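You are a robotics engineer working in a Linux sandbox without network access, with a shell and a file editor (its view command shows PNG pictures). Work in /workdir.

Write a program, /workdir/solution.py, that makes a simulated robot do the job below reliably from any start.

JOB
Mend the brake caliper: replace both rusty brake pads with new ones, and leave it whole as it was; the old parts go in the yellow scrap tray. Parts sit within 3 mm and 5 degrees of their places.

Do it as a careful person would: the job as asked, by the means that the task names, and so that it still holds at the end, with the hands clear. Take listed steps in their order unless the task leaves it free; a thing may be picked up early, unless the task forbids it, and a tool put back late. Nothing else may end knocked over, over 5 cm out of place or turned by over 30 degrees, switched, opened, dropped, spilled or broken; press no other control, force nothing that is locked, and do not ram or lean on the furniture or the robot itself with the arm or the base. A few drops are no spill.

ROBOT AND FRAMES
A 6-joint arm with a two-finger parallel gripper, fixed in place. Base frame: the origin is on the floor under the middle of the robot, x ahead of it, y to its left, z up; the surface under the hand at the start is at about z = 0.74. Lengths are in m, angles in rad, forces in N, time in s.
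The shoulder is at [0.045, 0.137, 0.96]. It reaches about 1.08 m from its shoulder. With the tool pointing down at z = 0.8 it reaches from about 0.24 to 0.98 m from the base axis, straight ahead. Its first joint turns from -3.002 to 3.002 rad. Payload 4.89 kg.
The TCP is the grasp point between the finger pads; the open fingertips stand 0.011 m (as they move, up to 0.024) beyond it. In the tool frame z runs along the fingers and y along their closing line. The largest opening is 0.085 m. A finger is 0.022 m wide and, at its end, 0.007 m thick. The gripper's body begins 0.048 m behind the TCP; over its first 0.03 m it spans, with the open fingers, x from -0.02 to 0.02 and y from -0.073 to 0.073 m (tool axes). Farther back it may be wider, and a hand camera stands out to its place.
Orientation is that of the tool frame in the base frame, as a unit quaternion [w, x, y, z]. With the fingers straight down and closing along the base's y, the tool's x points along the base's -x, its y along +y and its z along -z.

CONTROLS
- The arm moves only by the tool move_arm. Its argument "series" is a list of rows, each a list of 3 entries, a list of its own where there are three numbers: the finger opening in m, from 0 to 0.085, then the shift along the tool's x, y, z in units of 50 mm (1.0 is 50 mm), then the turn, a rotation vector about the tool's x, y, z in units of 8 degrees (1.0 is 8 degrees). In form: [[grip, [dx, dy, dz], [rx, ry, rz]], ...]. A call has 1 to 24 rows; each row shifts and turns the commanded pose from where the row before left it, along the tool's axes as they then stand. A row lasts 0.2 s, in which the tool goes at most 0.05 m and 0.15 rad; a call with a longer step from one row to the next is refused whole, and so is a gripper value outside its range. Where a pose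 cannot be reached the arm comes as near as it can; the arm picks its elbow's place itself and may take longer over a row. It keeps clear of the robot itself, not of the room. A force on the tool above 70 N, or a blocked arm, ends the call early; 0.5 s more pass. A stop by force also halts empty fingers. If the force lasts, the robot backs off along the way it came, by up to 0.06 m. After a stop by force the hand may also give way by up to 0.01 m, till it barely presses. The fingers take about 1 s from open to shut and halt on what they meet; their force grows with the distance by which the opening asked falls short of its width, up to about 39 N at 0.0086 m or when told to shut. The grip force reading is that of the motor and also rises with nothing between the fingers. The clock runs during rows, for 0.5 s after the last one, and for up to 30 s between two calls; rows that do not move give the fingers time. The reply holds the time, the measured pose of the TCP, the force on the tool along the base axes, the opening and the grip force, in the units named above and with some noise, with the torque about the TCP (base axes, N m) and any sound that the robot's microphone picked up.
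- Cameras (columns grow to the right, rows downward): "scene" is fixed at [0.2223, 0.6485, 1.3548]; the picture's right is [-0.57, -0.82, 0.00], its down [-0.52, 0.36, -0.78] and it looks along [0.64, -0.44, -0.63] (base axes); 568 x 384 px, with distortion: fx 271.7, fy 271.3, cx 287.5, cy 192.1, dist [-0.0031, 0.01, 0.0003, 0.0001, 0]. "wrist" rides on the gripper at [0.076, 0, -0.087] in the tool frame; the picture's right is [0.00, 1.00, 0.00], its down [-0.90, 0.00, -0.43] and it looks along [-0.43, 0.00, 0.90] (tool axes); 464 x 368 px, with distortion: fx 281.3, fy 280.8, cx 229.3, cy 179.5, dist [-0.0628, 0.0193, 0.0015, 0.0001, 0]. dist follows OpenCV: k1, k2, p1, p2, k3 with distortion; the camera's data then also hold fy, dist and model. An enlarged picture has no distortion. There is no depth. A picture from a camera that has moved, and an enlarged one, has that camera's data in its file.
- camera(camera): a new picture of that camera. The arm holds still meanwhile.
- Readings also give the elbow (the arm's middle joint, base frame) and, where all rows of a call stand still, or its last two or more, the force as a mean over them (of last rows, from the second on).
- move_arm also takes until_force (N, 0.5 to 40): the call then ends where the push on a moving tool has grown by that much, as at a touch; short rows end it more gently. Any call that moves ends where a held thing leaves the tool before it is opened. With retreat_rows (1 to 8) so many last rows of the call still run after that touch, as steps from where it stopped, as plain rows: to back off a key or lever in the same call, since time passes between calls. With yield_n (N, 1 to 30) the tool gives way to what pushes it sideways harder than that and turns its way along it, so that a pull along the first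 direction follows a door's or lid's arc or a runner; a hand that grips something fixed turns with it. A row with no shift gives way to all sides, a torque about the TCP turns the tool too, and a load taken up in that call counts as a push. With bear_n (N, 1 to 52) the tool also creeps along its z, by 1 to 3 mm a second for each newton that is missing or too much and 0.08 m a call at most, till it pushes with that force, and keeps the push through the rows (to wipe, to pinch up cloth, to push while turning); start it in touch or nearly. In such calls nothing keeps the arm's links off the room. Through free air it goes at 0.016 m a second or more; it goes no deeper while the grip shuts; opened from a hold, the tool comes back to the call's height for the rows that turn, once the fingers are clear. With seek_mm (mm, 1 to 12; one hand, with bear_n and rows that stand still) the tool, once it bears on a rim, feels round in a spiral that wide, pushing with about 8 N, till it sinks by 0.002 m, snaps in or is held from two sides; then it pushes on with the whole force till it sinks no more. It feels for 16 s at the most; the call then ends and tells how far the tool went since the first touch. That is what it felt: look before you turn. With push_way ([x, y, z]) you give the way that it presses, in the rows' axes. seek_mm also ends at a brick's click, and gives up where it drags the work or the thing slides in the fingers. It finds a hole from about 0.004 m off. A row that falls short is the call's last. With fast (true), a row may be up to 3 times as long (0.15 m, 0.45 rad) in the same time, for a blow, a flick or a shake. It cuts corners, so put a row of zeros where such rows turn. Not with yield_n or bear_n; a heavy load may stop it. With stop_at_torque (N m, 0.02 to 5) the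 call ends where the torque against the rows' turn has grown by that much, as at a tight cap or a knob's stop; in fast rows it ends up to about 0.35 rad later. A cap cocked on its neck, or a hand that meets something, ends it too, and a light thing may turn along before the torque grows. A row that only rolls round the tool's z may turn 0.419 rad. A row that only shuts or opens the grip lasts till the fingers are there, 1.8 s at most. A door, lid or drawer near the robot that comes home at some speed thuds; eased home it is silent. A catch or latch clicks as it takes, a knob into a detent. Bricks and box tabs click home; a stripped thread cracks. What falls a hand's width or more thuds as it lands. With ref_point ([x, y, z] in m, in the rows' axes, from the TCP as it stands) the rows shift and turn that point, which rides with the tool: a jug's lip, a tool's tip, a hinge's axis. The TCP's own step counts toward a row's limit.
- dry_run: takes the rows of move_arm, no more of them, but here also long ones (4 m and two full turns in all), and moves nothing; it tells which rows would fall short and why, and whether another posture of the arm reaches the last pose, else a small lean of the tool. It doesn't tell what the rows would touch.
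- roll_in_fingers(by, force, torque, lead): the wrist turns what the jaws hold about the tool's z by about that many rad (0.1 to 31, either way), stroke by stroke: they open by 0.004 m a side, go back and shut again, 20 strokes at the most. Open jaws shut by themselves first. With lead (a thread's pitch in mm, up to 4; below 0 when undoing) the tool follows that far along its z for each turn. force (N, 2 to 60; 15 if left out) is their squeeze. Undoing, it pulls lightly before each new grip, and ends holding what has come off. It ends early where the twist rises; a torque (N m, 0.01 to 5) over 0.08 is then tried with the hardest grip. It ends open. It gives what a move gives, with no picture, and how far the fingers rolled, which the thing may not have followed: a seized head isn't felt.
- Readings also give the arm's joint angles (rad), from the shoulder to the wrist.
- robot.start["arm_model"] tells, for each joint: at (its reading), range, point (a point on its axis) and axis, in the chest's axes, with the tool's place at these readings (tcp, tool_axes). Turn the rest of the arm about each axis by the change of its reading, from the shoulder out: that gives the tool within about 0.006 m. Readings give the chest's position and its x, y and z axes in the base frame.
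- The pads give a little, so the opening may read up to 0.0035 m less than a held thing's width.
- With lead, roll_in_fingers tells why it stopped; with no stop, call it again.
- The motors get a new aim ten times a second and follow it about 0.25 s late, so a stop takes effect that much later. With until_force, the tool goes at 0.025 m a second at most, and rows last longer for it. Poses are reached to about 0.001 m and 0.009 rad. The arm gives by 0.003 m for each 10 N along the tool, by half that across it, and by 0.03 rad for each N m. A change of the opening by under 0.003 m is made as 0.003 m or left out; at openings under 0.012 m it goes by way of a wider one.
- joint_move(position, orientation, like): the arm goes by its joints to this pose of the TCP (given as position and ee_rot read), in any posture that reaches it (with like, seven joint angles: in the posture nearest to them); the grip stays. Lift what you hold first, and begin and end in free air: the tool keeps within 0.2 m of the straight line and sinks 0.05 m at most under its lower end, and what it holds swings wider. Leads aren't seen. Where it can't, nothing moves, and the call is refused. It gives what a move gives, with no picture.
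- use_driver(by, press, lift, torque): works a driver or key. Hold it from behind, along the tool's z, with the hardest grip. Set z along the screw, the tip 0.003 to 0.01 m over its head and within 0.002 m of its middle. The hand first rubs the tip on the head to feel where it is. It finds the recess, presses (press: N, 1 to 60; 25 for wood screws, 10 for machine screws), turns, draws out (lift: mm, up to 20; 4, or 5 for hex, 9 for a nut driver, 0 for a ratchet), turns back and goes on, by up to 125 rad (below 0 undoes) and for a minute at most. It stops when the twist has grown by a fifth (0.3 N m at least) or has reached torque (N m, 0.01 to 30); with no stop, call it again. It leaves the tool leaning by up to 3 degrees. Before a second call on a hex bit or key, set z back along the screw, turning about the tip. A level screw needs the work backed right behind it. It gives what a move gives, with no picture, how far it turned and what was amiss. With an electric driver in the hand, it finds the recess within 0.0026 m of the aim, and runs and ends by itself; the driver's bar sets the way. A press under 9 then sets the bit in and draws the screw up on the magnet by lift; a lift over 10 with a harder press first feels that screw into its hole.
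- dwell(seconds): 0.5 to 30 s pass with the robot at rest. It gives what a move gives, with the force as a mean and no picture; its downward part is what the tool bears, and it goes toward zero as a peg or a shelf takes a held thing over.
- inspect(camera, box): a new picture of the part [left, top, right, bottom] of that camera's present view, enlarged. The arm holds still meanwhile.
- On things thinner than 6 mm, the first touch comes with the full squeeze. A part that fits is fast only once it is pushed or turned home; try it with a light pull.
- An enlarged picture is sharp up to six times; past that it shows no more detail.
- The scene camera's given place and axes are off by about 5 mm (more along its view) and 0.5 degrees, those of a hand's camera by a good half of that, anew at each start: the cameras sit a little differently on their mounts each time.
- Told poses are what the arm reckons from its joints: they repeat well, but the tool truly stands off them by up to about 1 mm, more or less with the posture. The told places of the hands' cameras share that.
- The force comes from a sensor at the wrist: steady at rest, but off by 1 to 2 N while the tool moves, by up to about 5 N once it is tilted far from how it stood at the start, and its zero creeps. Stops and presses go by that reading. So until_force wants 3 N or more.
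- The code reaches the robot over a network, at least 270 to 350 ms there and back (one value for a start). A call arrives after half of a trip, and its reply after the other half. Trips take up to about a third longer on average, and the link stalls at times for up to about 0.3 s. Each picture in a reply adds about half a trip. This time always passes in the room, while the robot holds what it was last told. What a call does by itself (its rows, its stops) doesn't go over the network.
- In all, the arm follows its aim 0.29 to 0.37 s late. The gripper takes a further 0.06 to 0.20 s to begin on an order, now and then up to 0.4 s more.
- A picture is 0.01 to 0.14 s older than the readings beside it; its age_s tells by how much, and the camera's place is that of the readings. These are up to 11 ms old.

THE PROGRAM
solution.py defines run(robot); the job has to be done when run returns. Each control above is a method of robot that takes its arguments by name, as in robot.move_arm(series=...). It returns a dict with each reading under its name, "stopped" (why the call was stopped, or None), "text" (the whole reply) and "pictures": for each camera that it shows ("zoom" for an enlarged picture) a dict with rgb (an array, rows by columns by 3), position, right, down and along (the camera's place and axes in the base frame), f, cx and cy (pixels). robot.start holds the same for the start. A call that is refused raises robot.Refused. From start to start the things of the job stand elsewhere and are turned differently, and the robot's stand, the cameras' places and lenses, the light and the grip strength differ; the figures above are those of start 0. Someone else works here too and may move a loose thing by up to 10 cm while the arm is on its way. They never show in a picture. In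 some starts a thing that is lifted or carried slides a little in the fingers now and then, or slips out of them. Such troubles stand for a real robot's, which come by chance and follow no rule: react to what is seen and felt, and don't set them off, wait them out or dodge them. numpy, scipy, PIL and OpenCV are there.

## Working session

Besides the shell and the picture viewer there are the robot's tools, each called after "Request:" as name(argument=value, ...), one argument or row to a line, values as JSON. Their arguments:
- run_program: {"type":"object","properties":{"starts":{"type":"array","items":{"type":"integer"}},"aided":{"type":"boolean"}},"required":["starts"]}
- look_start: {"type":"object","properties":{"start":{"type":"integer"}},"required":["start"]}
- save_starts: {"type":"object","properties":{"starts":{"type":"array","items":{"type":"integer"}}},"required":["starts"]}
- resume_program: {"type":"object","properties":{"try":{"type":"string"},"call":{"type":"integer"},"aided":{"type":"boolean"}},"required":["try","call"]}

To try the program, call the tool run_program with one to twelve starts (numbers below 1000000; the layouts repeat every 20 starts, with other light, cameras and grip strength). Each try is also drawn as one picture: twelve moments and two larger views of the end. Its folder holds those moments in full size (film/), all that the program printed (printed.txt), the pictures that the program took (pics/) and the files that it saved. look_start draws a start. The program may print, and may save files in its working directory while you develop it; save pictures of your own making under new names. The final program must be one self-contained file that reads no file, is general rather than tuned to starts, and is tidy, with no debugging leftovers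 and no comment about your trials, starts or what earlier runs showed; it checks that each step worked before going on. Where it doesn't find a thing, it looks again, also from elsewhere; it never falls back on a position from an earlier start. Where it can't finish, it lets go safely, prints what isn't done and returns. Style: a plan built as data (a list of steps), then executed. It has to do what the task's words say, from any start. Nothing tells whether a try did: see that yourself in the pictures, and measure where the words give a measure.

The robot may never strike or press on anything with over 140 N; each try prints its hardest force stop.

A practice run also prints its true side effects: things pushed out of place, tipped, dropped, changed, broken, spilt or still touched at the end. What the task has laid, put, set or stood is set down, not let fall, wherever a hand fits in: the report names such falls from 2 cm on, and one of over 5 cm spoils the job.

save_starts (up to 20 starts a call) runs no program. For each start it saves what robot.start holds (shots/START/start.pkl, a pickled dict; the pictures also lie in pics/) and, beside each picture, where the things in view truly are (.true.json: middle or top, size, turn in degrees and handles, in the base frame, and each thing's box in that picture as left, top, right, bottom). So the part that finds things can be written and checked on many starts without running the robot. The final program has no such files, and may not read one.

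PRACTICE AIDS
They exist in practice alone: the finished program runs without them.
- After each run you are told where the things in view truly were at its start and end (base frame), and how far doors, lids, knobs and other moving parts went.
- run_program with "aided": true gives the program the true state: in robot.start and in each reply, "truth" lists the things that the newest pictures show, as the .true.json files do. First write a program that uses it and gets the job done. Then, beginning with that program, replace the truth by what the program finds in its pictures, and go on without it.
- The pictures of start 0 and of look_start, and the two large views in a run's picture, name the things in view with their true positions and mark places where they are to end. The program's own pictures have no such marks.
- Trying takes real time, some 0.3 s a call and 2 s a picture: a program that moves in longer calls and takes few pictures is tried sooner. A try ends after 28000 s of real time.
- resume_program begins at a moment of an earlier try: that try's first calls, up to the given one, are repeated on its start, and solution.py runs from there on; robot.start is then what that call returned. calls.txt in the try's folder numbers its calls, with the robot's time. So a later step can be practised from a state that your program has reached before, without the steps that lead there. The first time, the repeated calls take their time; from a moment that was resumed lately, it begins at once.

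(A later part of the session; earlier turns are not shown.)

```bash
cd /workdir && cat src/40_arm.py src/50_bench.py
```

```text
# ---------------------------------------------------------------- the arm and its cameras

DOWN = turn(Y, np.pi)
FIRST_AXIS = np.array([0.06, 0, 0])
WRIST_LENGTH, WRIST_OFFSET, WRIST_LINK = 0.242, 0.134, 0.1
MOST_TILT = 56 * DEG
CEILING = BENCH_Z + 0.28


def wrist_angles(tools):
    """The turn of the first joint, and the pitch, sway and roll of the wrist, for one or many tool poses."""
    x, y, _ = (tools[..., :3, 3] - WRIST_LENGTH * tools[..., :3, 2] - FIRST_AXIS).T
    first = (np.arctan2(y, x) - np.arcsin(np.minimum(1, WRIST_OFFSET / np.hypot(x, y))))[..., None]
    rest = Rotation.from_rotvec(-first * Z) * Rotation.from_matrix((tools @ DOWN)[..., :3, :3])
    return np.concatenate([first, rest.as_euler('YXZ')], -1)


def wrist_joints(tool):
    """The middles of the two joint housings between the wrist and the forearm."""
    first, pitch, _, _ = wrist_angles(tool)
    frame = pose(apply(tool, -WRIST_LENGTH * Z)) @ turn(Z, first) @ turn(Y, pitch)
    return apply(frame, [(-WRIST_LINK, 0, 0), (-WRIST_LINK, -WRIST_OFFSET, 0)])


def strain(tools):
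    """How awkward each of many tool poses is; infinite for those that are not to be used."""
    _, pitch, _, roll = wrist_angles(tools).T
    tilt = np.arccos(np.clip(-tools[:, 2, 2], -1, 1))
    cost = (tilt / (45 * DEG)) ** 2 + 0.5 * (pitch / (45 * DEG)) ** 2 + 0.5 * (roll / (150 * DEG)) ** 2
    return np.where((tilt < MOST_TILT) & (np.abs(roll) < 166 * DEG), cost, np.inf)


def way(start, end, step, swivel=0.13):
    """Tool poses along a straight line, turning the way that keeps the wrist within its range."""
    def blend(share):
        first, *rest = angles[0] + share * (angles[1] - angles[0])
        rotation = Rotation.from_rotvec(first * Z) * Rotation.from_euler('YXZ', rest)
        return pose(start[:3, 3] + share * (end - start)[:3, 3], rotation.as_matrix()) @ DOWN

    angles = wrist_angles(np.array([start, end]))
    sixths = [blend(share) for share in np.linspace(0, 1, 7)]
    sweep = 6 * max(apart(a, b)[1] for a, b in zip(sixths, sixths[1:]))
    count = int(max(apart(start, end)[0] / step, sweep / swivel)) + 1
    return [blend(k / count) for k in range(1, count + 1)]


class Arm:
    """Moves by absolute poses. `aim` is the commanded pose, `pose` the measured one."""

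    def __init__(self, robot):
        self.robot = robot
        self.read(robot.start)
        self.aim, self.grip = self.pose, OPEN

    def read(self, reply):
        w, x, y, z = reply['ee_rot']
        self.pose = pose(reply['position'], Rotation.from_quat([x, y, z, w]).as_matrix())
        self.width = reply['grip_width']

    def rows(self, poses):
        changes = (difference(inverse(a) @ b, np.eye(4)) for a, b in zip([self.aim, *poses], poses))
        return [[float(self.grip), (change[:3] / 0.05).tolist(), (change[3:] / (8 * DEG)).tolist()]
                for change in np.round(list(changes), 7)]

    def reaches(self, *targets):
        poses = [self.aim]
        for target in targets:
            poses += way(poses[-1], target, 0.5, 1.5)
        return 'fall short' not in self.robot.dry_run(series=self.rows(poses[1:]))['text']

    def move(self, *targets, step=0.045, **options):
        """Go through the targets and come to rest; tells whether a touch ended the move."""
        poses = [self.aim]
        for target in targets:
            poses += way(poses[-1], target, step)
        return self.follow(poses[1:] + 2 * poses[-1:], **options)

    def follow(self, poses, **options):
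        for first in range(0, len(poses), 24):
            stretch = poses[first:first + 24]
            reply = self.robot.move_arm(series=self.rows(stretch), **options)
            self.read(reply)
            stopped = reply['stopped'] or ''
            if 'as much as was asked' in stopped:
                line = unit(stretch[-1][:3, 3] - self.aim[:3, 3])
                last = min([self.aim, *stretch], key=lambda tool: np.dot(apart(tool, self.pose), (1, 0.1)))
                self.aim = pose(line * (line @ (self.pose - last)[:3, 3])) @ last
                return True
            if stopped or 'out of reach' in reply['text']:
                self.aim = self.pose
                raise Setback(stopped.split(';')[0] or 'a pose was out of reach')
            self.aim = stretch[-1]
        return False

    def settle(self, *targets, step=0.045):
        """Move, and then take out what the arm is off by."""
        self.move(*targets, step=step)
        for _ in range(3):
            if near(self.pose, targets[-1], 0.5 * MM, 0.3 * DEG):
                return
            self.aim = nudged(targets[-1], 0.7 * difference(self.pose, targets[-1]))
            self.move(targets[-1])

    def jaws(self, opening):
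        self.grip = opening
        self.follow(3 * [self.aim])


class Eyes:
    """Takes pictures, and returns them as views."""

    def __init__(self, robot, arm):
        self.robot, self.arm = robot, arm
        self.lens, self.scene_lens = Lens(), Lens()
        self.frame = View(robot.camera(camera='wrist')['pictures']['wrist'], self.lens)
        self.lens.balance(self.frame)
        self.mounts = [inverse(arm.pose) @ self.frame.told]
        self.mount = self.mounts[0]

    def scene(self):
        view = View(self.robot.camera(camera='scene')['pictures']['scene'], self.scene_lens)
        self.scene_lens.balance(view)
        return view

    def from_hand(self, picture):
        told = told_pose(picture)
        self.mounts.append(inverse(self.arm.pose) @ told)
        self.mount = nudged(self.mount, np.median([difference(mount, self.mount) for mount in self.mounts], axis=0))
        return View(picture, self.lens, (hand_shape(round(self.arm.width, 3), True), told @ inverse(self.mount)))

    def wide(self):
        return self.from_hand(self.robot.camera(camera='wrist')['pictures']['wrist'])

    def close_up(self, points, margin=0.012):
        """An enlarged view of the points."""
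        seen = apply(inverse(self.arm.pose @ self.mount @ self.lens.correction), points)
        size = self.frame.size
        pixels = np.clip(self.frame.pixels(seen), 0, size)
        extent = np.ptp(pixels, axis=0) + 2 * margin * self.frame.focal / seen[:, 2].mean()
        half = size / 2 * np.clip((extent / size).max(), 1 / 6, 0.95)
        middle = np.clip((pixels.min(0) + pixels.max(0)) / 2, half, size - half)
        corners = np.rint(np.r_[middle - half, middle + half]).astype(int).tolist()
        return self.from_hand(self.robot.inspect(camera='wrist', box=corners)['pictures']['zoom'])

    def facing(self, point, yaw, distance):
        """The pose of the downward tool whose camera looks at the point."""
        tool = turn(Z, yaw) @ DOWN
        return pose(point - apply(tool @ self.mount, distance * Z)) @ tool


# ---------------------------------------------------------------- what is on the bench

class Thing:
    """Something on the bench. Its pose is None while it is not found, or in the hand."""

    def __init__(self, name, shape, berth=0.0, kind=None, seat=None):
        self.name, self.shape, self.berth, self.kind, self.seat = name, shape, berth, kind, seat
        self.pose = None

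    @property
    def middle(self):
        return apply(self.pose, self.shape.middle)


class Bench:
    """Finds the things, and moves the hand among them. `load` is the held shape with its pose in the hand."""

    def __init__(self, arm, eyes):
        self.arm, self.eyes = arm, eyes
        self.caliper, self.tray = Thing('caliper', CALIPER), Thing('tray', TRAY, 1 * MM)
        self.stand, self.leaflet = Thing('stand', STAND, 1 * MM), Thing('leaflet', LEAFLET, 15 * MM)
        self.parts = {name: Thing(name, kind.shape, 0, kind, seat) for name, (kind, seat) in PARTS.items()}
        self.load = None

    def known(self, *without):
        things = [self.caliper, self.tray, self.stand, self.leaflet, *self.parts.values()]
        return [thing for thing in things if thing.pose is not None and thing not in without]

    def screens(self, *without):
        return [(thing.shape, thing.pose) for thing in self.known(*without)]

    def room_for(self, shape, frame, *without):
        """The clearance between a shape and the things."""
        return min([gap_between(shape, frame, thing.shape, thing.pose, 0.03 + thing.berth) - thing.berth
                    for thing in self.known(*without)], default=0.03)

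    def room_around(self, points, *without):
        """The clearance between each point and the things."""
        return np.min([np.ones(len(points))] + [thing.shape.distance(apply(inverse(thing.pose), points)) - thing.berth
                                                for thing in self.known(*without)], axis=0)

    def room(self, tool, opening, *without):
        """The clearance of the hand and the wrist from the things, and from the bench."""
        hand, joints = hand_shape(round(opening, 3)), wrist_joints(tool)
        return (min(self.room_for(hand, tool, *without), self.room_around(joints, *without).min() - 0.08),
                min(apply(tool, hand.corners)[:, 2].min(), joints[:, 2].min() - 0.09) - BENCH_Z)

    def headroom(self, tool):
        """The clearance of the hand as it is, with its load."""
        if self.load is None:
            return min(self.room(tool, max(self.arm.width, self.arm.grip)))
        shape, frame = self.load[0], tool @ self.load[1]
        return min(*self.room(tool, self.arm.width), self.room_for(shape, frame),
                   apply(frame, shape.corners)[:, 2].min() - BENCH_Z)

    def route(self, target):
        """Waypoints to the target: up as far as is needed, across, and down."""
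        ends = self.arm.aim, target
        height = max(end[2, 3] for end in ends)
        while True:
            corners = [shift(z=height - end[2, 3]) @ end for end in ends]
            if height >= CEILING or all(self.headroom(tool) > 0.018 for tool in way(*corners, 0.025, 0.25)):
                return [*corners, target]
            height += 0.015

    def look_at(self, shape, frame, distance, part=None, used=()):
        """Aim the hand's camera at a shape, from a side that shows it well and is not among those used."""
        def cost(tool):
            eye = apply(tool, self.eyes.mount[:3, 3])
            hidden = np.any([np.zeros(len(points), bool)]
                            + [other.hides(apply(inverse(place), eye), apply(inverse(place), points), -MM)
                               for other, place in self.screens(part)], axis=0)
            twist = abs(wrist_angles(tool)[3] - wrist_angles(self.arm.aim)[3])
            repeats = sum(apart(tool, other)[1] < 80 * DEG for other in used)
            return strain(tool[None])[0] + 3 * hidden.mean() + 0.2 * twist + 3 * repeats

        self.arm.grip = OPEN
        points, middle = apply(frame, shape.points[::5]), apply(frame, shape.middle)
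        for extra in (0, 0.06, 0.12):
            tools = [self.eyes.facing(middle, yaw * DEG, distance + extra) for yaw in range(0, 360, 30)]
            for tool in sorted((tool for tool in tools if np.isfinite(strain(tool[None]))), key=cost):
                if self.headroom(tool) > 0.02 and self.arm.reaches(tool):
                    self.arm.move(*self.route(tool))
                    return True
        return False

    def overviews(self, centre, stations):
        """Wide views around a place; a station is how far ahead and to the left, from which yaw and distance."""
        ahead = heading(centre if self.caliper.pose is None else self.caliper.pose[:3, 0])
        self.arm.grip = OPEN
        for forward, left, yaw, distance in stations:
            point = apply(shift(*centre[:2], BENCH_Z) @ turn(Z, ahead), (forward, left, 0))
            tool = self.eyes.facing(point, ahead + yaw * DEG, distance)
            if np.isfinite(strain(tool[None])) and self.headroom(tool) > 0.02 and self.arm.reaches(tool):
                self.arm.move(*self.route(tool))
                yield self.eyes.wide()

    def find_caliper(self):
        def sightings(view):
            places = [place for place in view.blobs(RED, BENCH_Z + 0.05, 0.0005, 0.04)
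                      if 0.3 < np.hypot(*place[:2]) < 1.05]
            found = [search(CALIPER, place, 0.04, [view], upright=True, count=3000) for place in places[:4]]
            return sorted((each for each in found if each.edges + each.colour > 1.1), key=lambda each: -each.merit)

        sweep = (view for angle in (0, 35, 70, -35, -70)
                 for view in self.overviews(apply(turn(Z, angle * DEG), 0.55 * X), [(0, 0, 0, 0.42)]))
        for view in itertools.chain([self.eyes.scene()], sweep):
            for rough in sightings(view):
                for closer in self.overviews(rough.pose[:3, 3], [(-0.04, 0, 0, 0.41)]):
                    self.eyes.lens.balance(closer)
                    seen = search(CALIPER, rough.pose[:3, 3], 0.05, [closer], upright=True, count=3000)
                    seen = climb(CALIPER, scattered(CALIPER, seen.pose[None], 5 * MM, 1000, ADRIFT), [closer], (), ADRIFT)
                    if seen.sure:
                        return self.measure_caliper(seen.pose)
        raise Impasse('the caliper is nowhere to be seen')

    def measure_caliper(self, rough):
        """Look from several sides, which also tells how the hand's camera sits."""
        yaw = heading(rough[:3, 0] * np.sign(rough[:2, 0] @ rough[:2, 3]))
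        frame = shift(*rough[:2, 3], BENCH_Z) @ turn(Z, yaw)
        middle, views = apply(frame, 0.06 * Z), []
        for side, lean in ((0, 0), (90, 0), (0, 20), (-90, 0)):
            tool = self.eyes.facing(middle, yaw + side * DEG, 0.23)
            tool = pose(middle) @ turn(frame[:3, 1], lean * DEG) @ pose(-middle) @ tool
            if self.arm.reaches(tool):
                self.arm.move(*self.route(tool))
                views.append(self.eyes.close_up(middle[None], 0.075))
        fitted = [part for part in self.parts.values() if part.kind is not NEW_KIND]
        frame = calibrate(self.eyes.lens, CALIPER, frame, views, [(part.shape, frame @ part.seat) for part in fitted])
        if not Sighting(CALIPER, frame, views).sure:
            raise Setback('the caliper could not be measured')
        self.caliper.pose = max((frame, frame @ turn(Z, np.pi)), key=lambda each: sum(
            Sighting(PIN, each @ part.seat, views, [(CALIPER, each)]).merit for part in fitted if part.kind is PIN_KIND))
        for part in fitted:
            part.pose = self.caliper.pose @ part.seat

    def survey(self):
        self.find_caliper()
        centre = self.caliper.middle
        views = list(self.overviews(centre, WHOLE_BENCH[:3]))
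        scene = self.eyes.scene()
        for thing, spread, seen_in in ((self.leaflet, 0.4, [*views, scene]), (self.stand, 0.35, views)):
            blanked = [view.without(self.screens()) for view in seen_in]
            seen = search(thing.shape, centre, spread, blanked, self.screens(), upright=True, count=30000)
            thing.pose = seen.pose if seen.edges > 0.45 else None
        for view in itertools.chain(views, self.overviews(centre, WHOLE_BENCH[3:])):
            if self.find_tray(view):
                break
        else:
            raise Impasse('the scrap tray is nowhere to be seen')
        pads = [part for part in self.parts.values() if part.kind is NEW_KIND]
        for pad in pads:
            self.locate(pad, views)
        for pad, frame in zip(pads, sorted((pad.pose for pad in pads), key=lambda each: -each[2, 2])):
            pad.pose = frame

    def find_tray(self, view):
        for place in view.blobs(YELLOW, BENCH_Z, 0.008, 0.06):
            seen = search(TRAY, place, 0.08, [view], self.screens(self.tray), upright=True, count=3000)
            if seen.in_sight > 0.45 and seen.edges > 0.45 and seen.colour > 0.75:
                self.tray.pose = shift(*seen.pose[:2, 3], BENCH_Z) @ turn(Z, heading(seen.pose[:3, 0]))
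                return True
        return False

    def clues(self, part, views):
        """Poses where the part may be: where it was left, then what ever wider looks suggest."""
        if part.pose is None:
            views = itertools.chain(views, self.overviews(self.caliper.middle, WHOLE_BENCH[3:]))
        else:
            yield part.pose
            views = itertools.chain(self.overviews(part.middle, CLOSE_BY), self.overviews(self.caliper.middle, WHOLE_BENCH))
        for view in views:
            found = [search(part.shape, place, spread, [blanked], self.screens(part), count=count)
                     for blanked, place, spread, count in self.leads(part, view)]
            yield from (each.pose for each in sorted(found, key=lambda each: -each.merit) if each.merit > 0)

    def leads(self, part, view):
        """Where to search a wide view: at unexplained patches of the part's colour, or else all over it."""
        on_top = self.caliper.pose[:3, 3] + 0.1 * Z
        if part.kind.colour == STEEL:
            return [(view.without(self.screens(part, self.tray)), view.on_level(view.size / 2, BENCH_Z + 0.01), 0.17, 60000),
                    (view.without(self.screens(part, self.caliper)), on_top, 0.07, 20000)]
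        blanked = view.without([(thing.shape, thing.pose) for thing in self.known(part) if thing is self.leaflet
                                or any(solid.colour == part.kind.colour for solid in thing.shape.solids)])
        leads = []
        for place in blanked.blobs(part.kind.colour, BENCH_Z + 0.02, 0.0001, 0.012)[:3]:
            if view.hidden(place[None], [(CALIPER, self.caliper.pose)])[0]:
                place = view.on_level(view.project(place), on_top[2])
            leads.append((blanked, place, 0.03, 6000))
        return leads

    def examine(self, part, frame):
        """The part's pose as seen from two or three sides, if it is at about the given one."""
        shape, screens = part.shape, self.screens(part)
        seats = [self.caliper.pose @ seat for kind, seat in PARTS.values() if kind is part.kind]
        views, used = [], []
        while len(views) < 3 and self.look_at(shape, frame, 0.23, part, used):
            used.append(self.arm.aim)
            views.append(self.eyes.close_up(apply(frame, shape.corners), 0.02))
            starts = [frame @ twin for twin in shape.twins] + [seat for seat in seats if apart(seat, frame)[0] < 0.1]
            seen = best_fit(shape, starts, views, screens)
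            if not seen.sure or seen.edges < 0.7:
                seen = max(seen, search(shape, apply(frame, shape.middle), 0.03, views, screens), key=lambda each: each.merit)
            frame = seen.pose
            taken = any(np.linalg.norm(other.middle - apply(frame, shape.middle)) < 0.006 for other in self.known(part))
            if taken or seen.edges + seen.colour < 1.1:
                return None
            if seen.sure and len(views) > 1:
                return frame
        return None

    def locate(self, part, views=()):
        for clue in self.clues(part, views):
            frame = self.examine(part, clue)
            if frame is not None:
                part.pose = min((frame @ same for same in part.kind.alike), key=lambda each: apart(each, clue)[1])
                return
        raise Impasse(f'the {part.name} is nowhere to be seen')

    def free_spots(self, part, start, barred):
        """A few roomy places on the bench before the caliper, the best first."""
        grid = itertools.product(np.arange(-0.26, -0.05, 0.02), np.arange(-0.36, 0.37, 0.02), [0])
        spots = apply(self.caliper.pose, list(grid))
        room = self.room_around(spots, part) - part.shape.radius
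        cost = (np.linalg.norm(spots - start, axis=1) + 6 * np.maximum(0, 0.05 - room)
                + 3 * np.maximum(0, np.abs(np.hypot(spots[:, 0], spots[:, 1]) - 0.62) - 0.14))
        chosen = []
        for spot in spots[np.argsort(cost)]:
            if len(chosen) < 4 and all(np.linalg.norm((spot - other)[:2]) > 0.07 for other in chosen + barred):
                chosen.append(spot)
        return chosen

    def looks_bare(self, shape, frame, colour):
        """Whether a new picture shows a bare surface of that colour where the load is to be laid."""
        view = self.eyes.wide()
        view = view.without([(self.load[0], view.hand[1] @ self.load[1])])
        points = apply(frame, shape.skin[::7])[:, None] + on_plane(ring(0, 0, 0.012, 6), 2, 0)
        points[..., 2] = BENCH_Z
        pixels = view.project(points)
        bare = view.sample(view.colours, colour, pixels) & (view.sample(view.edge_distances.min(0)[None], 0, pixels) > 2)
        return np.mean(~bare * view.shows(pixels)) < 0.1


WHOLE_BENCH = [(-0.07, 0.26, 0, 0.4), (-0.07, -0.02, 0, 0.4), (-0.07, -0.3, 0, 0.4), (0.03, -0.3, 90, 0.4),
               (0.03, -0.1, 90, 0.4), (0.03, 0.1, -90, 0.4), (0.03, 0.3, -90, 0.4), (-0.22, 0.2, 0, 0.4),
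               (-0.22, -0.2, 0, 0.4), (0, -0.42, -45, 0.4), (0, 0.42, 45, 0.4)]
CLOSE_BY = [(0.02, 0, 0, 0.3), (0, 0.02, 100, 0.3), (0, -0.02, -100, 0.3)]
```

```bash
cd /workdir && cat src/60_job.py; cat dev/hook.py dev/build.sh dev/lg.sh dev/sub.py dev/replay.py
```

```text
# ---------------------------------------------------------------- the job

Goal = namedtuple('Goal', 'pose cost')
ATTEMPTS = 9


def standing_on(shape, rotation, spot):
    """The pose with that rotation whose middle is over the spot and whose lowest point is level with it."""
    corners = apply(rotation, shape.corners)
    return pose(spot - np.r_[apply(rotation, shape.middle)[:2], corners[:, 2].min()]) @ rotation


def at_rest(shape, frame):
    """How a shape is expected to lie after it is let go at a pose."""
    rest = max(shape.rests, key=lambda each: each[2, :3] @ frame[2, :3] - 8 * each[2, 3])
    corners = apply(frame, shape.corners)
    pivot = corners[corners[:, 2] < corners[:, 2].min() + 0.5 * MM].mean(0)
    tipped = pose(pivot) @ swing(frame[:3, :3] @ rest[2, :3], Z) @ pose(-pivot) @ frame
    return shift(z=corners[:, 2].min() - apply(tipped, shape.corners)[:, 2].min()) @ tipped


class Mechanic:
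    """Carries out the steps of the plan. `held` is the part in the hand, and `grasp` how it is held."""

    def __init__(self, robot):
        self.arm = Arm(robot)
        self.eyes = Eyes(robot, self.arm)
        self.bench = Bench(self.arm, self.eyes)
        self.held = self.grasp = None
        self.barred = []

    # ------------------------------------------------------------ where parts are, and are to go

    def seat_goals(self, part):
        seat = self.bench.caliper.pose @ part.seat
        return [Goal(seat @ same, min(k, 1)) for k, same in enumerate(part.kind.alike)]

    def bench_goals(self, part, rotations):
        start = self.arm.pose[:3, 3] if self.held else part.middle
        return [Goal(standing_on(part.shape, turn(Z, heading(spot) + yaw * DEG) @ rotation, spot), cost + 0.25 * rank)
                for rank, spot in enumerate(self.bench.free_spots(part, start, self.barred))
                for yaw in range(0, 360, 30) for rotation, cost in rotations]

    def tray_goals(self, part):
        tray, goals = self.bench.tray, []
        for x, y, yaw, tilt in itertools.product((-0.02, 0, 0.02), (-0.045, 0, 0.045), range(0, 360, 90),
                                                 (45, 52, 90, -45, -52, -90)):
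            frame = tray.pose @ standing_on(part.shape, turn(Z, yaw * DEG) @ turn(X, tilt * DEG), (x, y, 0.004))
            crowded = self.bench.room_for(part.shape, at_rest(part.shape, frame), part, tray) < 0.008
            goals.append(Goal(frame, 5 * crowded + 3 * np.cos(tilt * DEG)))
        return goals

    def off_seat(self, part):
        """How far a part is from its seat: along the way out, across it, and in angle."""
        seat = min((goal.pose for goal in self.seat_goals(part)), key=lambda each: apart(each, part.pose)[1])
        offset, out = part.middle - apply(seat, part.shape.middle), self.way_out(part)
        return offset @ out, np.linalg.norm(np.cross(offset, out)), apart(seat, part.pose)[1]

    def way_out(self, part):
        return self.bench.caliper.pose[:3, :3] @ part.kind.way_out

    def is_seated(self, part, distance=2 * MM, angle=4 * DEG):
        along, across, twist = self.off_seat(part)
        return np.hypot(along, across) < distance and twist < angle

    def is_aside(self, part):
        return gap_between(part.shape, part.pose, CALIPER, self.bench.caliper.pose) > 0.015

    def is_scrapped(self, part):
        corners = apply(inverse(self.bench.tray.pose) @ part.pose, part.shape.corners)
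        return (np.abs(corners) < (0.08, 0.1, 0.03)).all()

    # ------------------------------------------------------------ choosing a grasp

    def crowding(self, part, tool, grasp):
        """A cost for how near the hand comes to things as it goes to a grasp and closes there."""
        rooms = [self.bench.room(tool, grasp.width, part)]
        for back in (0, 0.02):
            if min(rooms[-1]) > 0:
                rooms.append(self.bench.room(tool @ shift(z=-back), grasp.opening, part))
        beside, below = np.min(rooms, axis=0)
        return 4 * MM / beside + 0.5 * MM / below if beside > 0.8 * MM and below > 0.8 * MM else np.inf

    def best_goal(self, part, grasp, goals, limit=np.inf):
        """The cheapest goal that can be reached with a grasp, and its cost."""
        tools = np.array([goal.pose for goal in goals]) @ grasp.pose
        costs = strain(tools) + [goal.cost for goal in goals]
        best = None
        for k in np.argsort(costs)[:30]:
            if costs[k] + 0.15 >= limit:
                break
            cost = costs[k] + self.crowding(part, tools[k], grasp)
            if cost < limit and self.arm.reaches(shift(z=0.05) @ tools[k], tools[k]):
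                best, limit = goals[k], cost - 0.1
        return best, limit

    def choose(self, part, goals, seating=False):
        """The best grasp that takes the part from where it lies to one of the goals, with that goal."""
        grasps = [grasp for grasp in part.kind.grasps if grasp.seats or not seating]
        in_part = np.array([grasp.pose for grasp in grasps])
        tools = part.pose @ in_part
        tilts = np.arccos(np.clip(-in_part[:, :3, 2] @ np.array([goal.pose[2, :3] for goal in goals]).T, -1, 1))
        least = np.where(tilts < MOST_TILT, (tilts / (45 * DEG)) ** 2 + [goal.cost for goal in goals], np.inf).min(1)
        costs = strain(tools) + [grasp.cost for grasp in grasps]
        best, limit = None, np.inf
        for k in np.argsort(costs + least):
            if costs[k] + least[k] + 0.3 >= limit:
                break
            closed = hand_shape(round(grasps[k].width + 2 * MM, 3))
            if (apply(tools[k], closed.corners)[:, 2].min() < BENCH_Z
                    or gap_between(closed, in_part[k], part.shape, np.eye(4), 2 * MM) < 0.5 * MM):
                continue
            cost = costs[k] + self.crowding(part, tools[k], grasps[k])
            if cost + least[k] < limit:
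                goal, rest = self.best_goal(part, grasps[k], goals, limit - cost)
                if goal and self.arm.reaches(tools[k] @ shift(z=-0.05), tools[k], shift(z=0.08) @ tools[k]):
                    best, limit = (grasps[k], goal.pose), cost + rest
        return best

    # ------------------------------------------------------------ taking and putting

    def grip(self, part, grasp):
        """Close the fingers on a part, after a last look that it has not been moved."""
        arm, bench = self.arm, self.bench
        tool = part.pose @ grasp.pose
        arm.grip = grasp.opening
        arm.settle(*bench.route(tool @ shift(z=-0.04)))
        view = self.eyes.close_up(apply(part.pose, part.shape.corners))
        seen = best_fit(part.shape, [part.pose], [view], bench.screens(part), SNUG)
        if seen.in_sight > 0.15 and (seen.edges + seen.colour < 1 or not near(seen.pose, part.pose, 3 * MM, 6 * DEG)):
            raise Setback(f'the {part.name} is no longer where it was seen')
        if arm.move(tool, step=0.004, until_force=4):
            if not near(arm.pose, tool, 2.5 * MM, 2 * DEG):
                raise Setback(f'the fingers met something on their way to the {part.name}')
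            tool = arm.aim @ shift(z=-0.7 * MM)
        arm.settle(tool)
        arm.jaws(0)
        if abs(arm.width - grasp.width) > 2.5 * MM:
            arm.jaws(max(grasp.opening, min(OPEN, arm.width + 0.01)))
            raise Setback(f'the fingers did not close on the {part.name} as planned')
        self.held, part.pose = part, None
        self.hold(grasp)

    def hold(self, grasp):
        self.grasp, self.bench.load = grasp, (self.held.shape, inverse(grasp.pose))

    def held_pose(self):
        return self.arm.pose @ inverse(self.grasp.pose)

    def check_held(self):
        if self.arm.width < self.grasp.width - 3 * MM:
            raise Setback(f'the {self.held.name} is no longer between the fingers')

    def lift(self):
        """Draw the held part out of the caliper if it is in it, and raise it clear of everything."""
        arm, part = self.arm, self.held
        caliper = self.bench.caliper.pose
        if part.kind is PIN_KIND:
            x, y, z = apply(inverse(caliper) @ self.held_pose(), 0.099 * X)
            if abs(x) < 0.055 and np.hypot(abs(y) - 0.024, z - 0.087) < 0.008:
                arm.move(pose(self.way_out(part) * (x + 0.06)) @ arm.aim, step=0.006)
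        rise = next((rise for rise in np.arange(0.02, 0.12, 0.01)
                     if self.bench.headroom(shift(z=rise) @ arm.aim) > 0.015), 0.12)
        if arm.move(shift(z=rise) @ arm.aim, step=0.005, until_force=30):
            self.release()
            raise Setback(f'the {part.name} is caught')
        self.check_held()

    def measure_grasp(self):
        """See how the part truly sits between the fingers."""
        shape, frame = self.bench.load
        self.check_held()
        view = self.eyes.close_up(apply(self.held_pose(), shape.corners)).in_hand()
        slack = PINCHED * (1, 1, 1, 30 if shape is PIN else 1, 1, 1)
        seen = best_fit(shape, [frame], [view], (), slack * (0.1, 1, 0.1, 1, 0.1, 1))
        slid = climb(shape, scattered(shape, frame[None], 5 * MM, 3000, slack), [view], (), slack)
        if slid.edges + slid.colour > seen.edges + seen.colour + 0.04:
            seen = slid
        if seen.edges > 0.4:
            self.hold(self.grasp._replace(pose=inverse(seen.pose)))

    def release(self):
        arm, part = self.arm, self.held
        part.pose = self.held_pose()
        arm.jaws(self.grasp.opening)
        self.held = self.bench.load = None
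        arm.move(arm.aim @ shift(z=-0.045), step=0.008)

    def set_down(self, goal, surface=GREY):
        """Lower the held part at the goal till it touches, and let go."""
        arm, part = self.arm, self.held
        arm.move(*self.bench.route(shift(z=0.035) @ goal @ self.grasp.pose), step=0.03)
        self.measure_grasp()
        if not self.bench.looks_bare(part.shape, goal, surface):
            self.barred.append(apply(goal, part.shape.middle))
            raise Setback(f'the place for the {part.name} does not look free')
        tool = goal @ self.grasp.pose
        arm.settle(shift(z=0.012) @ tool, step=0.01)
        if not arm.move(shift(z=-0.006) @ tool, step=0.0015, until_force=3) or (arm.pose - tool)[2, 3] > 0.008:
            self.barred.append(apply(goal, part.shape.middle))
            raise Setback(f'the {part.name} did not touch down where it should')
        self.release()
        part.pose = at_rest(part.shape, goal)

    def push_home(self, seat):
        """Push the held part along its way in; tells whether it got there."""
        out, tool = self.way_out(self.held), seat @ self.grasp.pose
        self.arm.move(pose(-0.003 * out) @ tool, step=0.003, until_force=self.held.kind.push)
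        self.check_held()
        return (self.arm.pose - tool)[:3, 3] @ out < 0.004

    def insert(self, seat):
        """Bring the held part to the mouth of its seat and feel it in."""
        arm, part = self.arm, self.held
        out, entry = self.way_out(part), part.kind.entry
        arm.move(*self.bench.route(pose(out * (entry + 0.02)) @ seat @ self.grasp.pose), step=0.03)
        for aside in part.kind.feelers:
            self.measure_grasp()
            target = pose(self.bench.caliper.pose[:3, :3] @ aside * MM) @ seat
            arm.settle(pose(out * entry) @ target @ self.grasp.pose, step=0.006)
            guided = pose(out * part.kind.guided) @ target @ self.grasp.pose
            if not arm.move(guided, step=0.003, until_force=7) and self.push_home(target):
                return self.release()
            arm.move(pose(out * (entry + 0.005)) @ target @ self.grasp.pose, step=0.006)
        raise Setback(f'the {part.name} did not go in')

    def recover(self):
        """After a setback, leave the hand in free air and take note of a part that is gone from it."""
        arm, part = self.arm, self.held
        if part:
            arm.jaws(0)
        if part and arm.width < self.grasp.width - 3 * MM:
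            frame = self.held_pose()
            while apply(frame, part.shape.corners)[:, 2].min() > BENCH_Z and self.bench.room_for(part.shape, frame) > -MM:
                frame = shift(z=-0.002) @ frame
            part.pose, self.held, self.bench.load = frame, None, None
        if self.held:
            self.lift()
        elif self.bench.headroom(arm.aim) < 0.015:
            arm.move(arm.aim @ shift(z=-0.04), step=0.01)

    def advance(self, part, goals, finish, seating=False):
        """Take the part to one of the goals or, if no grasp allows that, to a better pose on the bench."""
        ready = [(rotation, 0) for rotation in part.kind.ready]
        resting = [(pose(rotation=rest[:3, :3]), 4 * angle_between(rest[2, :3], part.kind.ready[0][2, :3]))
                   for rest in part.shape.rests]
        stages = [(goals, finish, seating), (self.bench_goals(part, ready), self.set_down, False),
                  (self.bench_goals(part, resting), self.set_down, False)]
        for goals, finish, seating in stages:
            if self.held:
                goal, _ = self.best_goal(part, self.grasp, goals)
                if goal and not seating:
                    return finish(goal.pose)
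            elif choice := self.choose(part, goals, seating):
                self.grip(part, choice[0])
                self.lift()
                return finish(choice[1])
        raise Setback(f'there is no room to handle the {part.name}')

    # ------------------------------------------------------------ steps; each tells whether it found its work done

    def survey(self):
        self.bench.survey()
        return True

    def lay_aside(self, part):
        if not self.held and self.is_aside(part):
            return True
        self.advance(part, self.bench_goals(part, [(rotation, 0) for rotation in part.kind.ready]), self.set_down)
        return False

    def scrap(self, part):
        bench = self.bench
        if not self.held:
            if not any(bench.find_tray(view) for view in bench.overviews(bench.tray.middle, CLOSE_BY + WHOLE_BENCH)):
                raise Impasse('the scrap tray is nowhere to be seen')
            if self.is_scrapped(part):
                return True
        self.advance(part, self.tray_goals(part), lambda goal: self.set_down(goal, YELLOW), bool(self.held))
        return False

    def fit(self, part):
        if not self.held and self.is_seated(part):
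            return True
        self.advance(part, self.seat_goals(part), self.insert, True)
        return False

    def perform(self, action, name):
        """Look, act and look again, until the step's work is seen to be done."""
        parts = [self.bench.parts[name]] if name else []
        troubled = False
        for _ in range(ATTEMPTS):
            try:
                if troubled:
                    troubled = False
                    self.recover()
                if parts and not self.held:
                    self.bench.locate(*parts)
                if action(self, *parts):
                    return
            except Setback as setback:
                print(f'{action.__name__} {name}: {setback}')
                troubled = True
        raise Impasse('too many attempts')

    def withdraw(self):
        """Put down what is still held, and raise the hand."""
        arm = self.arm
        if self.held:
            arm.move(shift(z=BENCH_Z - arm.aim[2, 3]) @ arm.aim, step=0.004, until_force=3)
            self.release()
        arm.move(shift(z=max(0, CEILING - 0.03 - arm.aim[2, 3])) @ arm.aim)


PLAN = [
    (Mechanic.survey, ''),
    (Mechanic.lay_aside, 'left pin'),
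    (Mechanic.lay_aside, 'right pin'),
    (Mechanic.lay_aside, 'plate'),
    (Mechanic.scrap, 'near rusty pad'),
    (Mechanic.scrap, 'far rusty pad'),
    (Mechanic.fit, 'far new pad'),
    (Mechanic.fit, 'near new pad'),
    (Mechanic.fit, 'plate'),
    (Mechanic.fit, 'right pin'),
    (Mechanic.fit, 'left pin'),
]


def run(robot):
    mechanic = Mechanic(robot)
    for done, (action, name) in enumerate(PLAN):
        try:
            mechanic.perform(action, name)
        except (Impasse, robot.Refused) as reason:
            print(f'Stopped: {reason}. Not done:', ', '.join(f'{step.__name__} {what}' for step, what in PLAN[done:]))
            break
    else:
        print('Both pads are replaced, and the caliper is whole again.')
    mechanic.withdraw()


# ======================= DEV HOOK =======================
import pickle as _pk, time as _tm, traceback as _tb, os as _os
np.set_printoptions(precision=1, suppress=True, linewidth=250)
_L = open(_os.environ.get('HOOKLOG', 'log.txt'), 'w'); _S = dict(n=0, pic=0, t=0, depth=0, M=None, truth={}, rec=[], t0=_tm.time())
def _log(*a):
    print('%4d %5.0f' % (_S['n'], _S['t']), ' ' * _S['depth'], *a, file=_L); _L.flush()
def _f(v): return '[' + ' '.join('%.1f' % x for x in v) + ']'
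def _mm(a, b=np.eye(4)): return _f(difference(a, b) * np.r_[[1000] * 3, [1 / DEG] * 3])
def _C():
    M = _S['M']; return np.eye(4) if M is None or M.bench.caliper.pose is None else inverse(M.bench.caliper.pose)
def _rel(a): return None if a is None else _mm(_C() @ a)
class _Rob:
    def __init__(s, r): s.r = r; s.start = r.start; s.Refused = r.Refused; _S['rec'].append(('start', {}, dict(r.start)))
    def __getattr__(s, k):
        def call(**kw):
            rep = getattr(s.r, k)(**kw); _S['n'] += 1; _S['t'] = rep.get('time', _S['t']); _S['rec'].append((k, kw, dict(rep)))
            if k in ('camera', 'inspect') and rep.get('truth'): _S['truth'] = rep['truth']
            if k == 'move_arm' and (rep['stopped'] or 'until_force' in kw or rep.get('heard') or not np.any([r[1:] for r in kw['series']])):
                _log('mv', kw.get('until_force', ''), _f(apply(_C(), rep['position']) * 1000), 'F', _f(_C()[:3, :3] @ rep.get('mean force', rep['contact_force'])), 'w %.1f' % (rep['grip_width'] * 1000), (rep['stopped'] or '')[11:50], rep.get('heard') or '')
            return rep
        return call
def _wrap(cls, name, before=None, after=None):
    f = getattr(cls, name)
    def g(*a, **k):
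        if before: _log(name, before(*a, **k))
        _S['depth'] += 1
        try: r = f(*a, **k)
        finally: _S['depth'] -= 1
        if after: _log(name, '->', after(r, *a, **k))
        return r
    g.__name__ = name; setattr(cls, name, g)
def _true(part):
    key = {id(PIN): 'pin', id(PLATE): 'plate', id(NEW_PAD): 'new', id(OLD_PAD): 'rusty'}[id(part.shape)]
    c = [np.array(t['centre']) for t in _S['truth'] if key in t['name'] and 'centre' in t]
    return 'err ' + _f(_C()[:3, :3] @ min((part.middle - p for p in c), key=np.linalg.norm) * 1000) if c else ''
def _sg(s): return 'in %.2f e %.2f c %.2f' % (s.in_sight, s.edges, s.colour)
_bf, _cl, _se = best_fit, climb, search
def _mk(f, name):
    def g(*a, **k):
        _S['in'] = _S.get('in', 0) + 1; r = f(*a, **k); _S['in'] -= 1
        if not _S['in']: _log('.' + name, _mm(r.pose) if r.pose[2, 3] < .4 else _rel(r.pose), _sg(r))
        return r
    return g
best_fit, climb, search = _mk(_bf, 'fit'), _mk(_cl, 'climb'), _mk(_se, 'search')
def _gr(g): return 'w%.0f o%.0f %s c%.1f' % (g.width * 1000, g.opening * 1000, _mm(inverse(g.pose)), g.cost)
def _perf(m, action, name=''):
    _S['M'] = m; return '=========== %s %s (real %.0f cpu %.0f)' % (action.__name__, name, _tm.time() - _S['t0'], _tm.process_time())
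_wrap(Mechanic, 'perform', _perf)
_wrap(Bench, 'locate', None, lambda r, b, p, *a: (p.name, _rel(p.pose), _true(p)))
_wrap(Bench, 'measure_caliper', None, lambda r, b, p: (_mm(b.caliper.pose), _mm(b.eyes.lens.correction)))
_wrap(Mechanic, 'choose', None, lambda r, m, p, *a: r and (_gr(r[0]), 'tilt %.0f %.0f' % tuple(angle_between((x @ r[0].pose)[:3, 2], -Z) / DEG for x in (p.pose, r[1])), _rel(r[1])))
def _mg(m, *a): _S['g'] = inverse(m.grasp.pose); return ''
_wrap(Mechanic, 'measure_grasp', _mg, lambda r, m, *a: 'slid ' + _mm(inverse(m.grasp.pose), _S['g']))
_wrap(Bench, 'looks_bare', None, lambda r, *a: r)
_wrap(Mechanic, 'release', lambda m, *a: _rel(m.held_pose()))
_print = print
def print(*a, **k):
    if 'file' not in k: _log('!!!', *a)
    _print(*a, **k)
_run = run
def run(robot):
    try: _run(_Rob(robot))
    except Exception: _log(_tb.format_exc()); _print(_tb.format_exc()[-600:])
    _log('END real %.0f cpu %.0f' % (_tm.time() - _S['t0'], _tm.process_time()))
    if 'HOOKLOG' not in _os.environ: _pk.dump(_S['rec'], open('rec.pkl', 'wb'))
cd /workdir; cat src/*.py > dev/lib.py
[ "$1" = dev ] && cat dev/lib.py dev/hook.py > solution.py
[ "$1" = final ] && cp dev/lib.py solution.py
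true
# lg.sh run from to
grep -v "\.fit\|\.climb\|measure_grasp $\|looks_bare -> True" /workdir/runs/$1/log.txt | awk -v a=${2:-0} -v b=${3:-99999} '($1>=a && $1<=b) || $1+0==0' | grep -v "mv  \[.*w [0-9.]*  $\|mv \(4\|30\) .*w [0-9.]*  $" | sed 's/: the force on the tool changed b.*//; s/  */ /g' | cut -c1-170
def sub(f,*pairs):
    f='/workdir/src/'+f if '/' not in f else f
    s=open(f).read()
    for a,b in pairs:
        assert a in s,(f,a); s=s.replace(a,b)
    open(f,'w').write(s)
def between(f,a,b,new):
    f='/workdir/src/'+f if '/' not in f else f
    s=open(f).read(); i=s.index(a); j=s.index(b,i) if b else len(s)
    open(f,'w').write(s[:i]+new+s[j:])
import sys, os, pickle, types
os.environ['HOOKLOG']='/tmp/replay.txt'; os.environ['OMP_NUM_THREADS']='1'
from util import *
class Stop(BaseException): pass
def rec(run):
    R=pickle.load(open(f'/workdir/runs/{run}/rec.pkl','rb'))
    for a,b in zip(R,R[1:]):
        for k in ('position','ee_rot','grip_width'): b[2].setdefault(k,a[2][k])
    return R
def pics(run, ids):
    R=rec(run); return [list(R[i][2]['pictures'].values())[0]['rgb'] for i in ids]
def replay(run, upto, src=None):
    """re-run the run's own solution on its recorded replies; stops before call upto+1. returns module namespace"""
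    R=rec(run)
    class Rob:
        start=R[0][2]; n=0
        class Refused(Exception): pass
        def __getattr__(s,k):
            def f(**kw):
                if s.n>=upto: raise Stop()
                s.n+=1
                if R[s.n][0]!=k: print('diverged at',s.n,k,R[s.n][0]); raise Stop()
                return R[s.n][2]
            return f
    m=types.ModuleType('m'); exec(compile(open(src or f'/workdir/runs/{run}/solution.py').read(),'sol','exec'),m.__dict__)
    try: m.run(Rob())
    except Stop: pass
    return m, m._S['M']
def views(run):
    """View maker for any picture call of a run, with the calibration from its log"""
    import re
    R=rec(run); t=open(f'/workdir/runs/{run}/log.txt').read()
    a,b=re.search(r"measure_caliper -> \('\[(.*?)\]', '\[(.*?)\]'",t).groups()
    C=P(a); lens=Lens(); lens.correction=P(b)
    W=[(i,r[2]) for i,r in enumerate(R) if r[1].get('camera')=='wrist']
    ms=[inverse(tool_of(r))@told_pose(list(r['pictures'].values())[0]) for i,r in W]
    mount=nudged(ms[0], np.median([difference(m,ms[0]) for m in ms],0))
    def V(i):
        r=R[i][2]; p=list(r['pictures'].values())[0]
        if R[i][1]['camera']=='scene':
            l=Lens(); v=View(p,l); l.balance(v); return v
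        return View(p,lens,(hand_shape(round(r['grip_width'],3),True),told_pose(p)@inverse(mount)))
    lens.balance(V(W[1][0]))
    return V,C,R
def P(a):
    v=np.array(a.split() if isinstance(a,str) else a,float); return nudged(np.eye(4),v*np.r_[[1e-3]*3,[DEG]*3])
if __name__=='__main__':
    ims=pics(sys.argv[1],[int(a) for a in sys.argv[2:]]); mont(ims,min(4,len(ims)))
```

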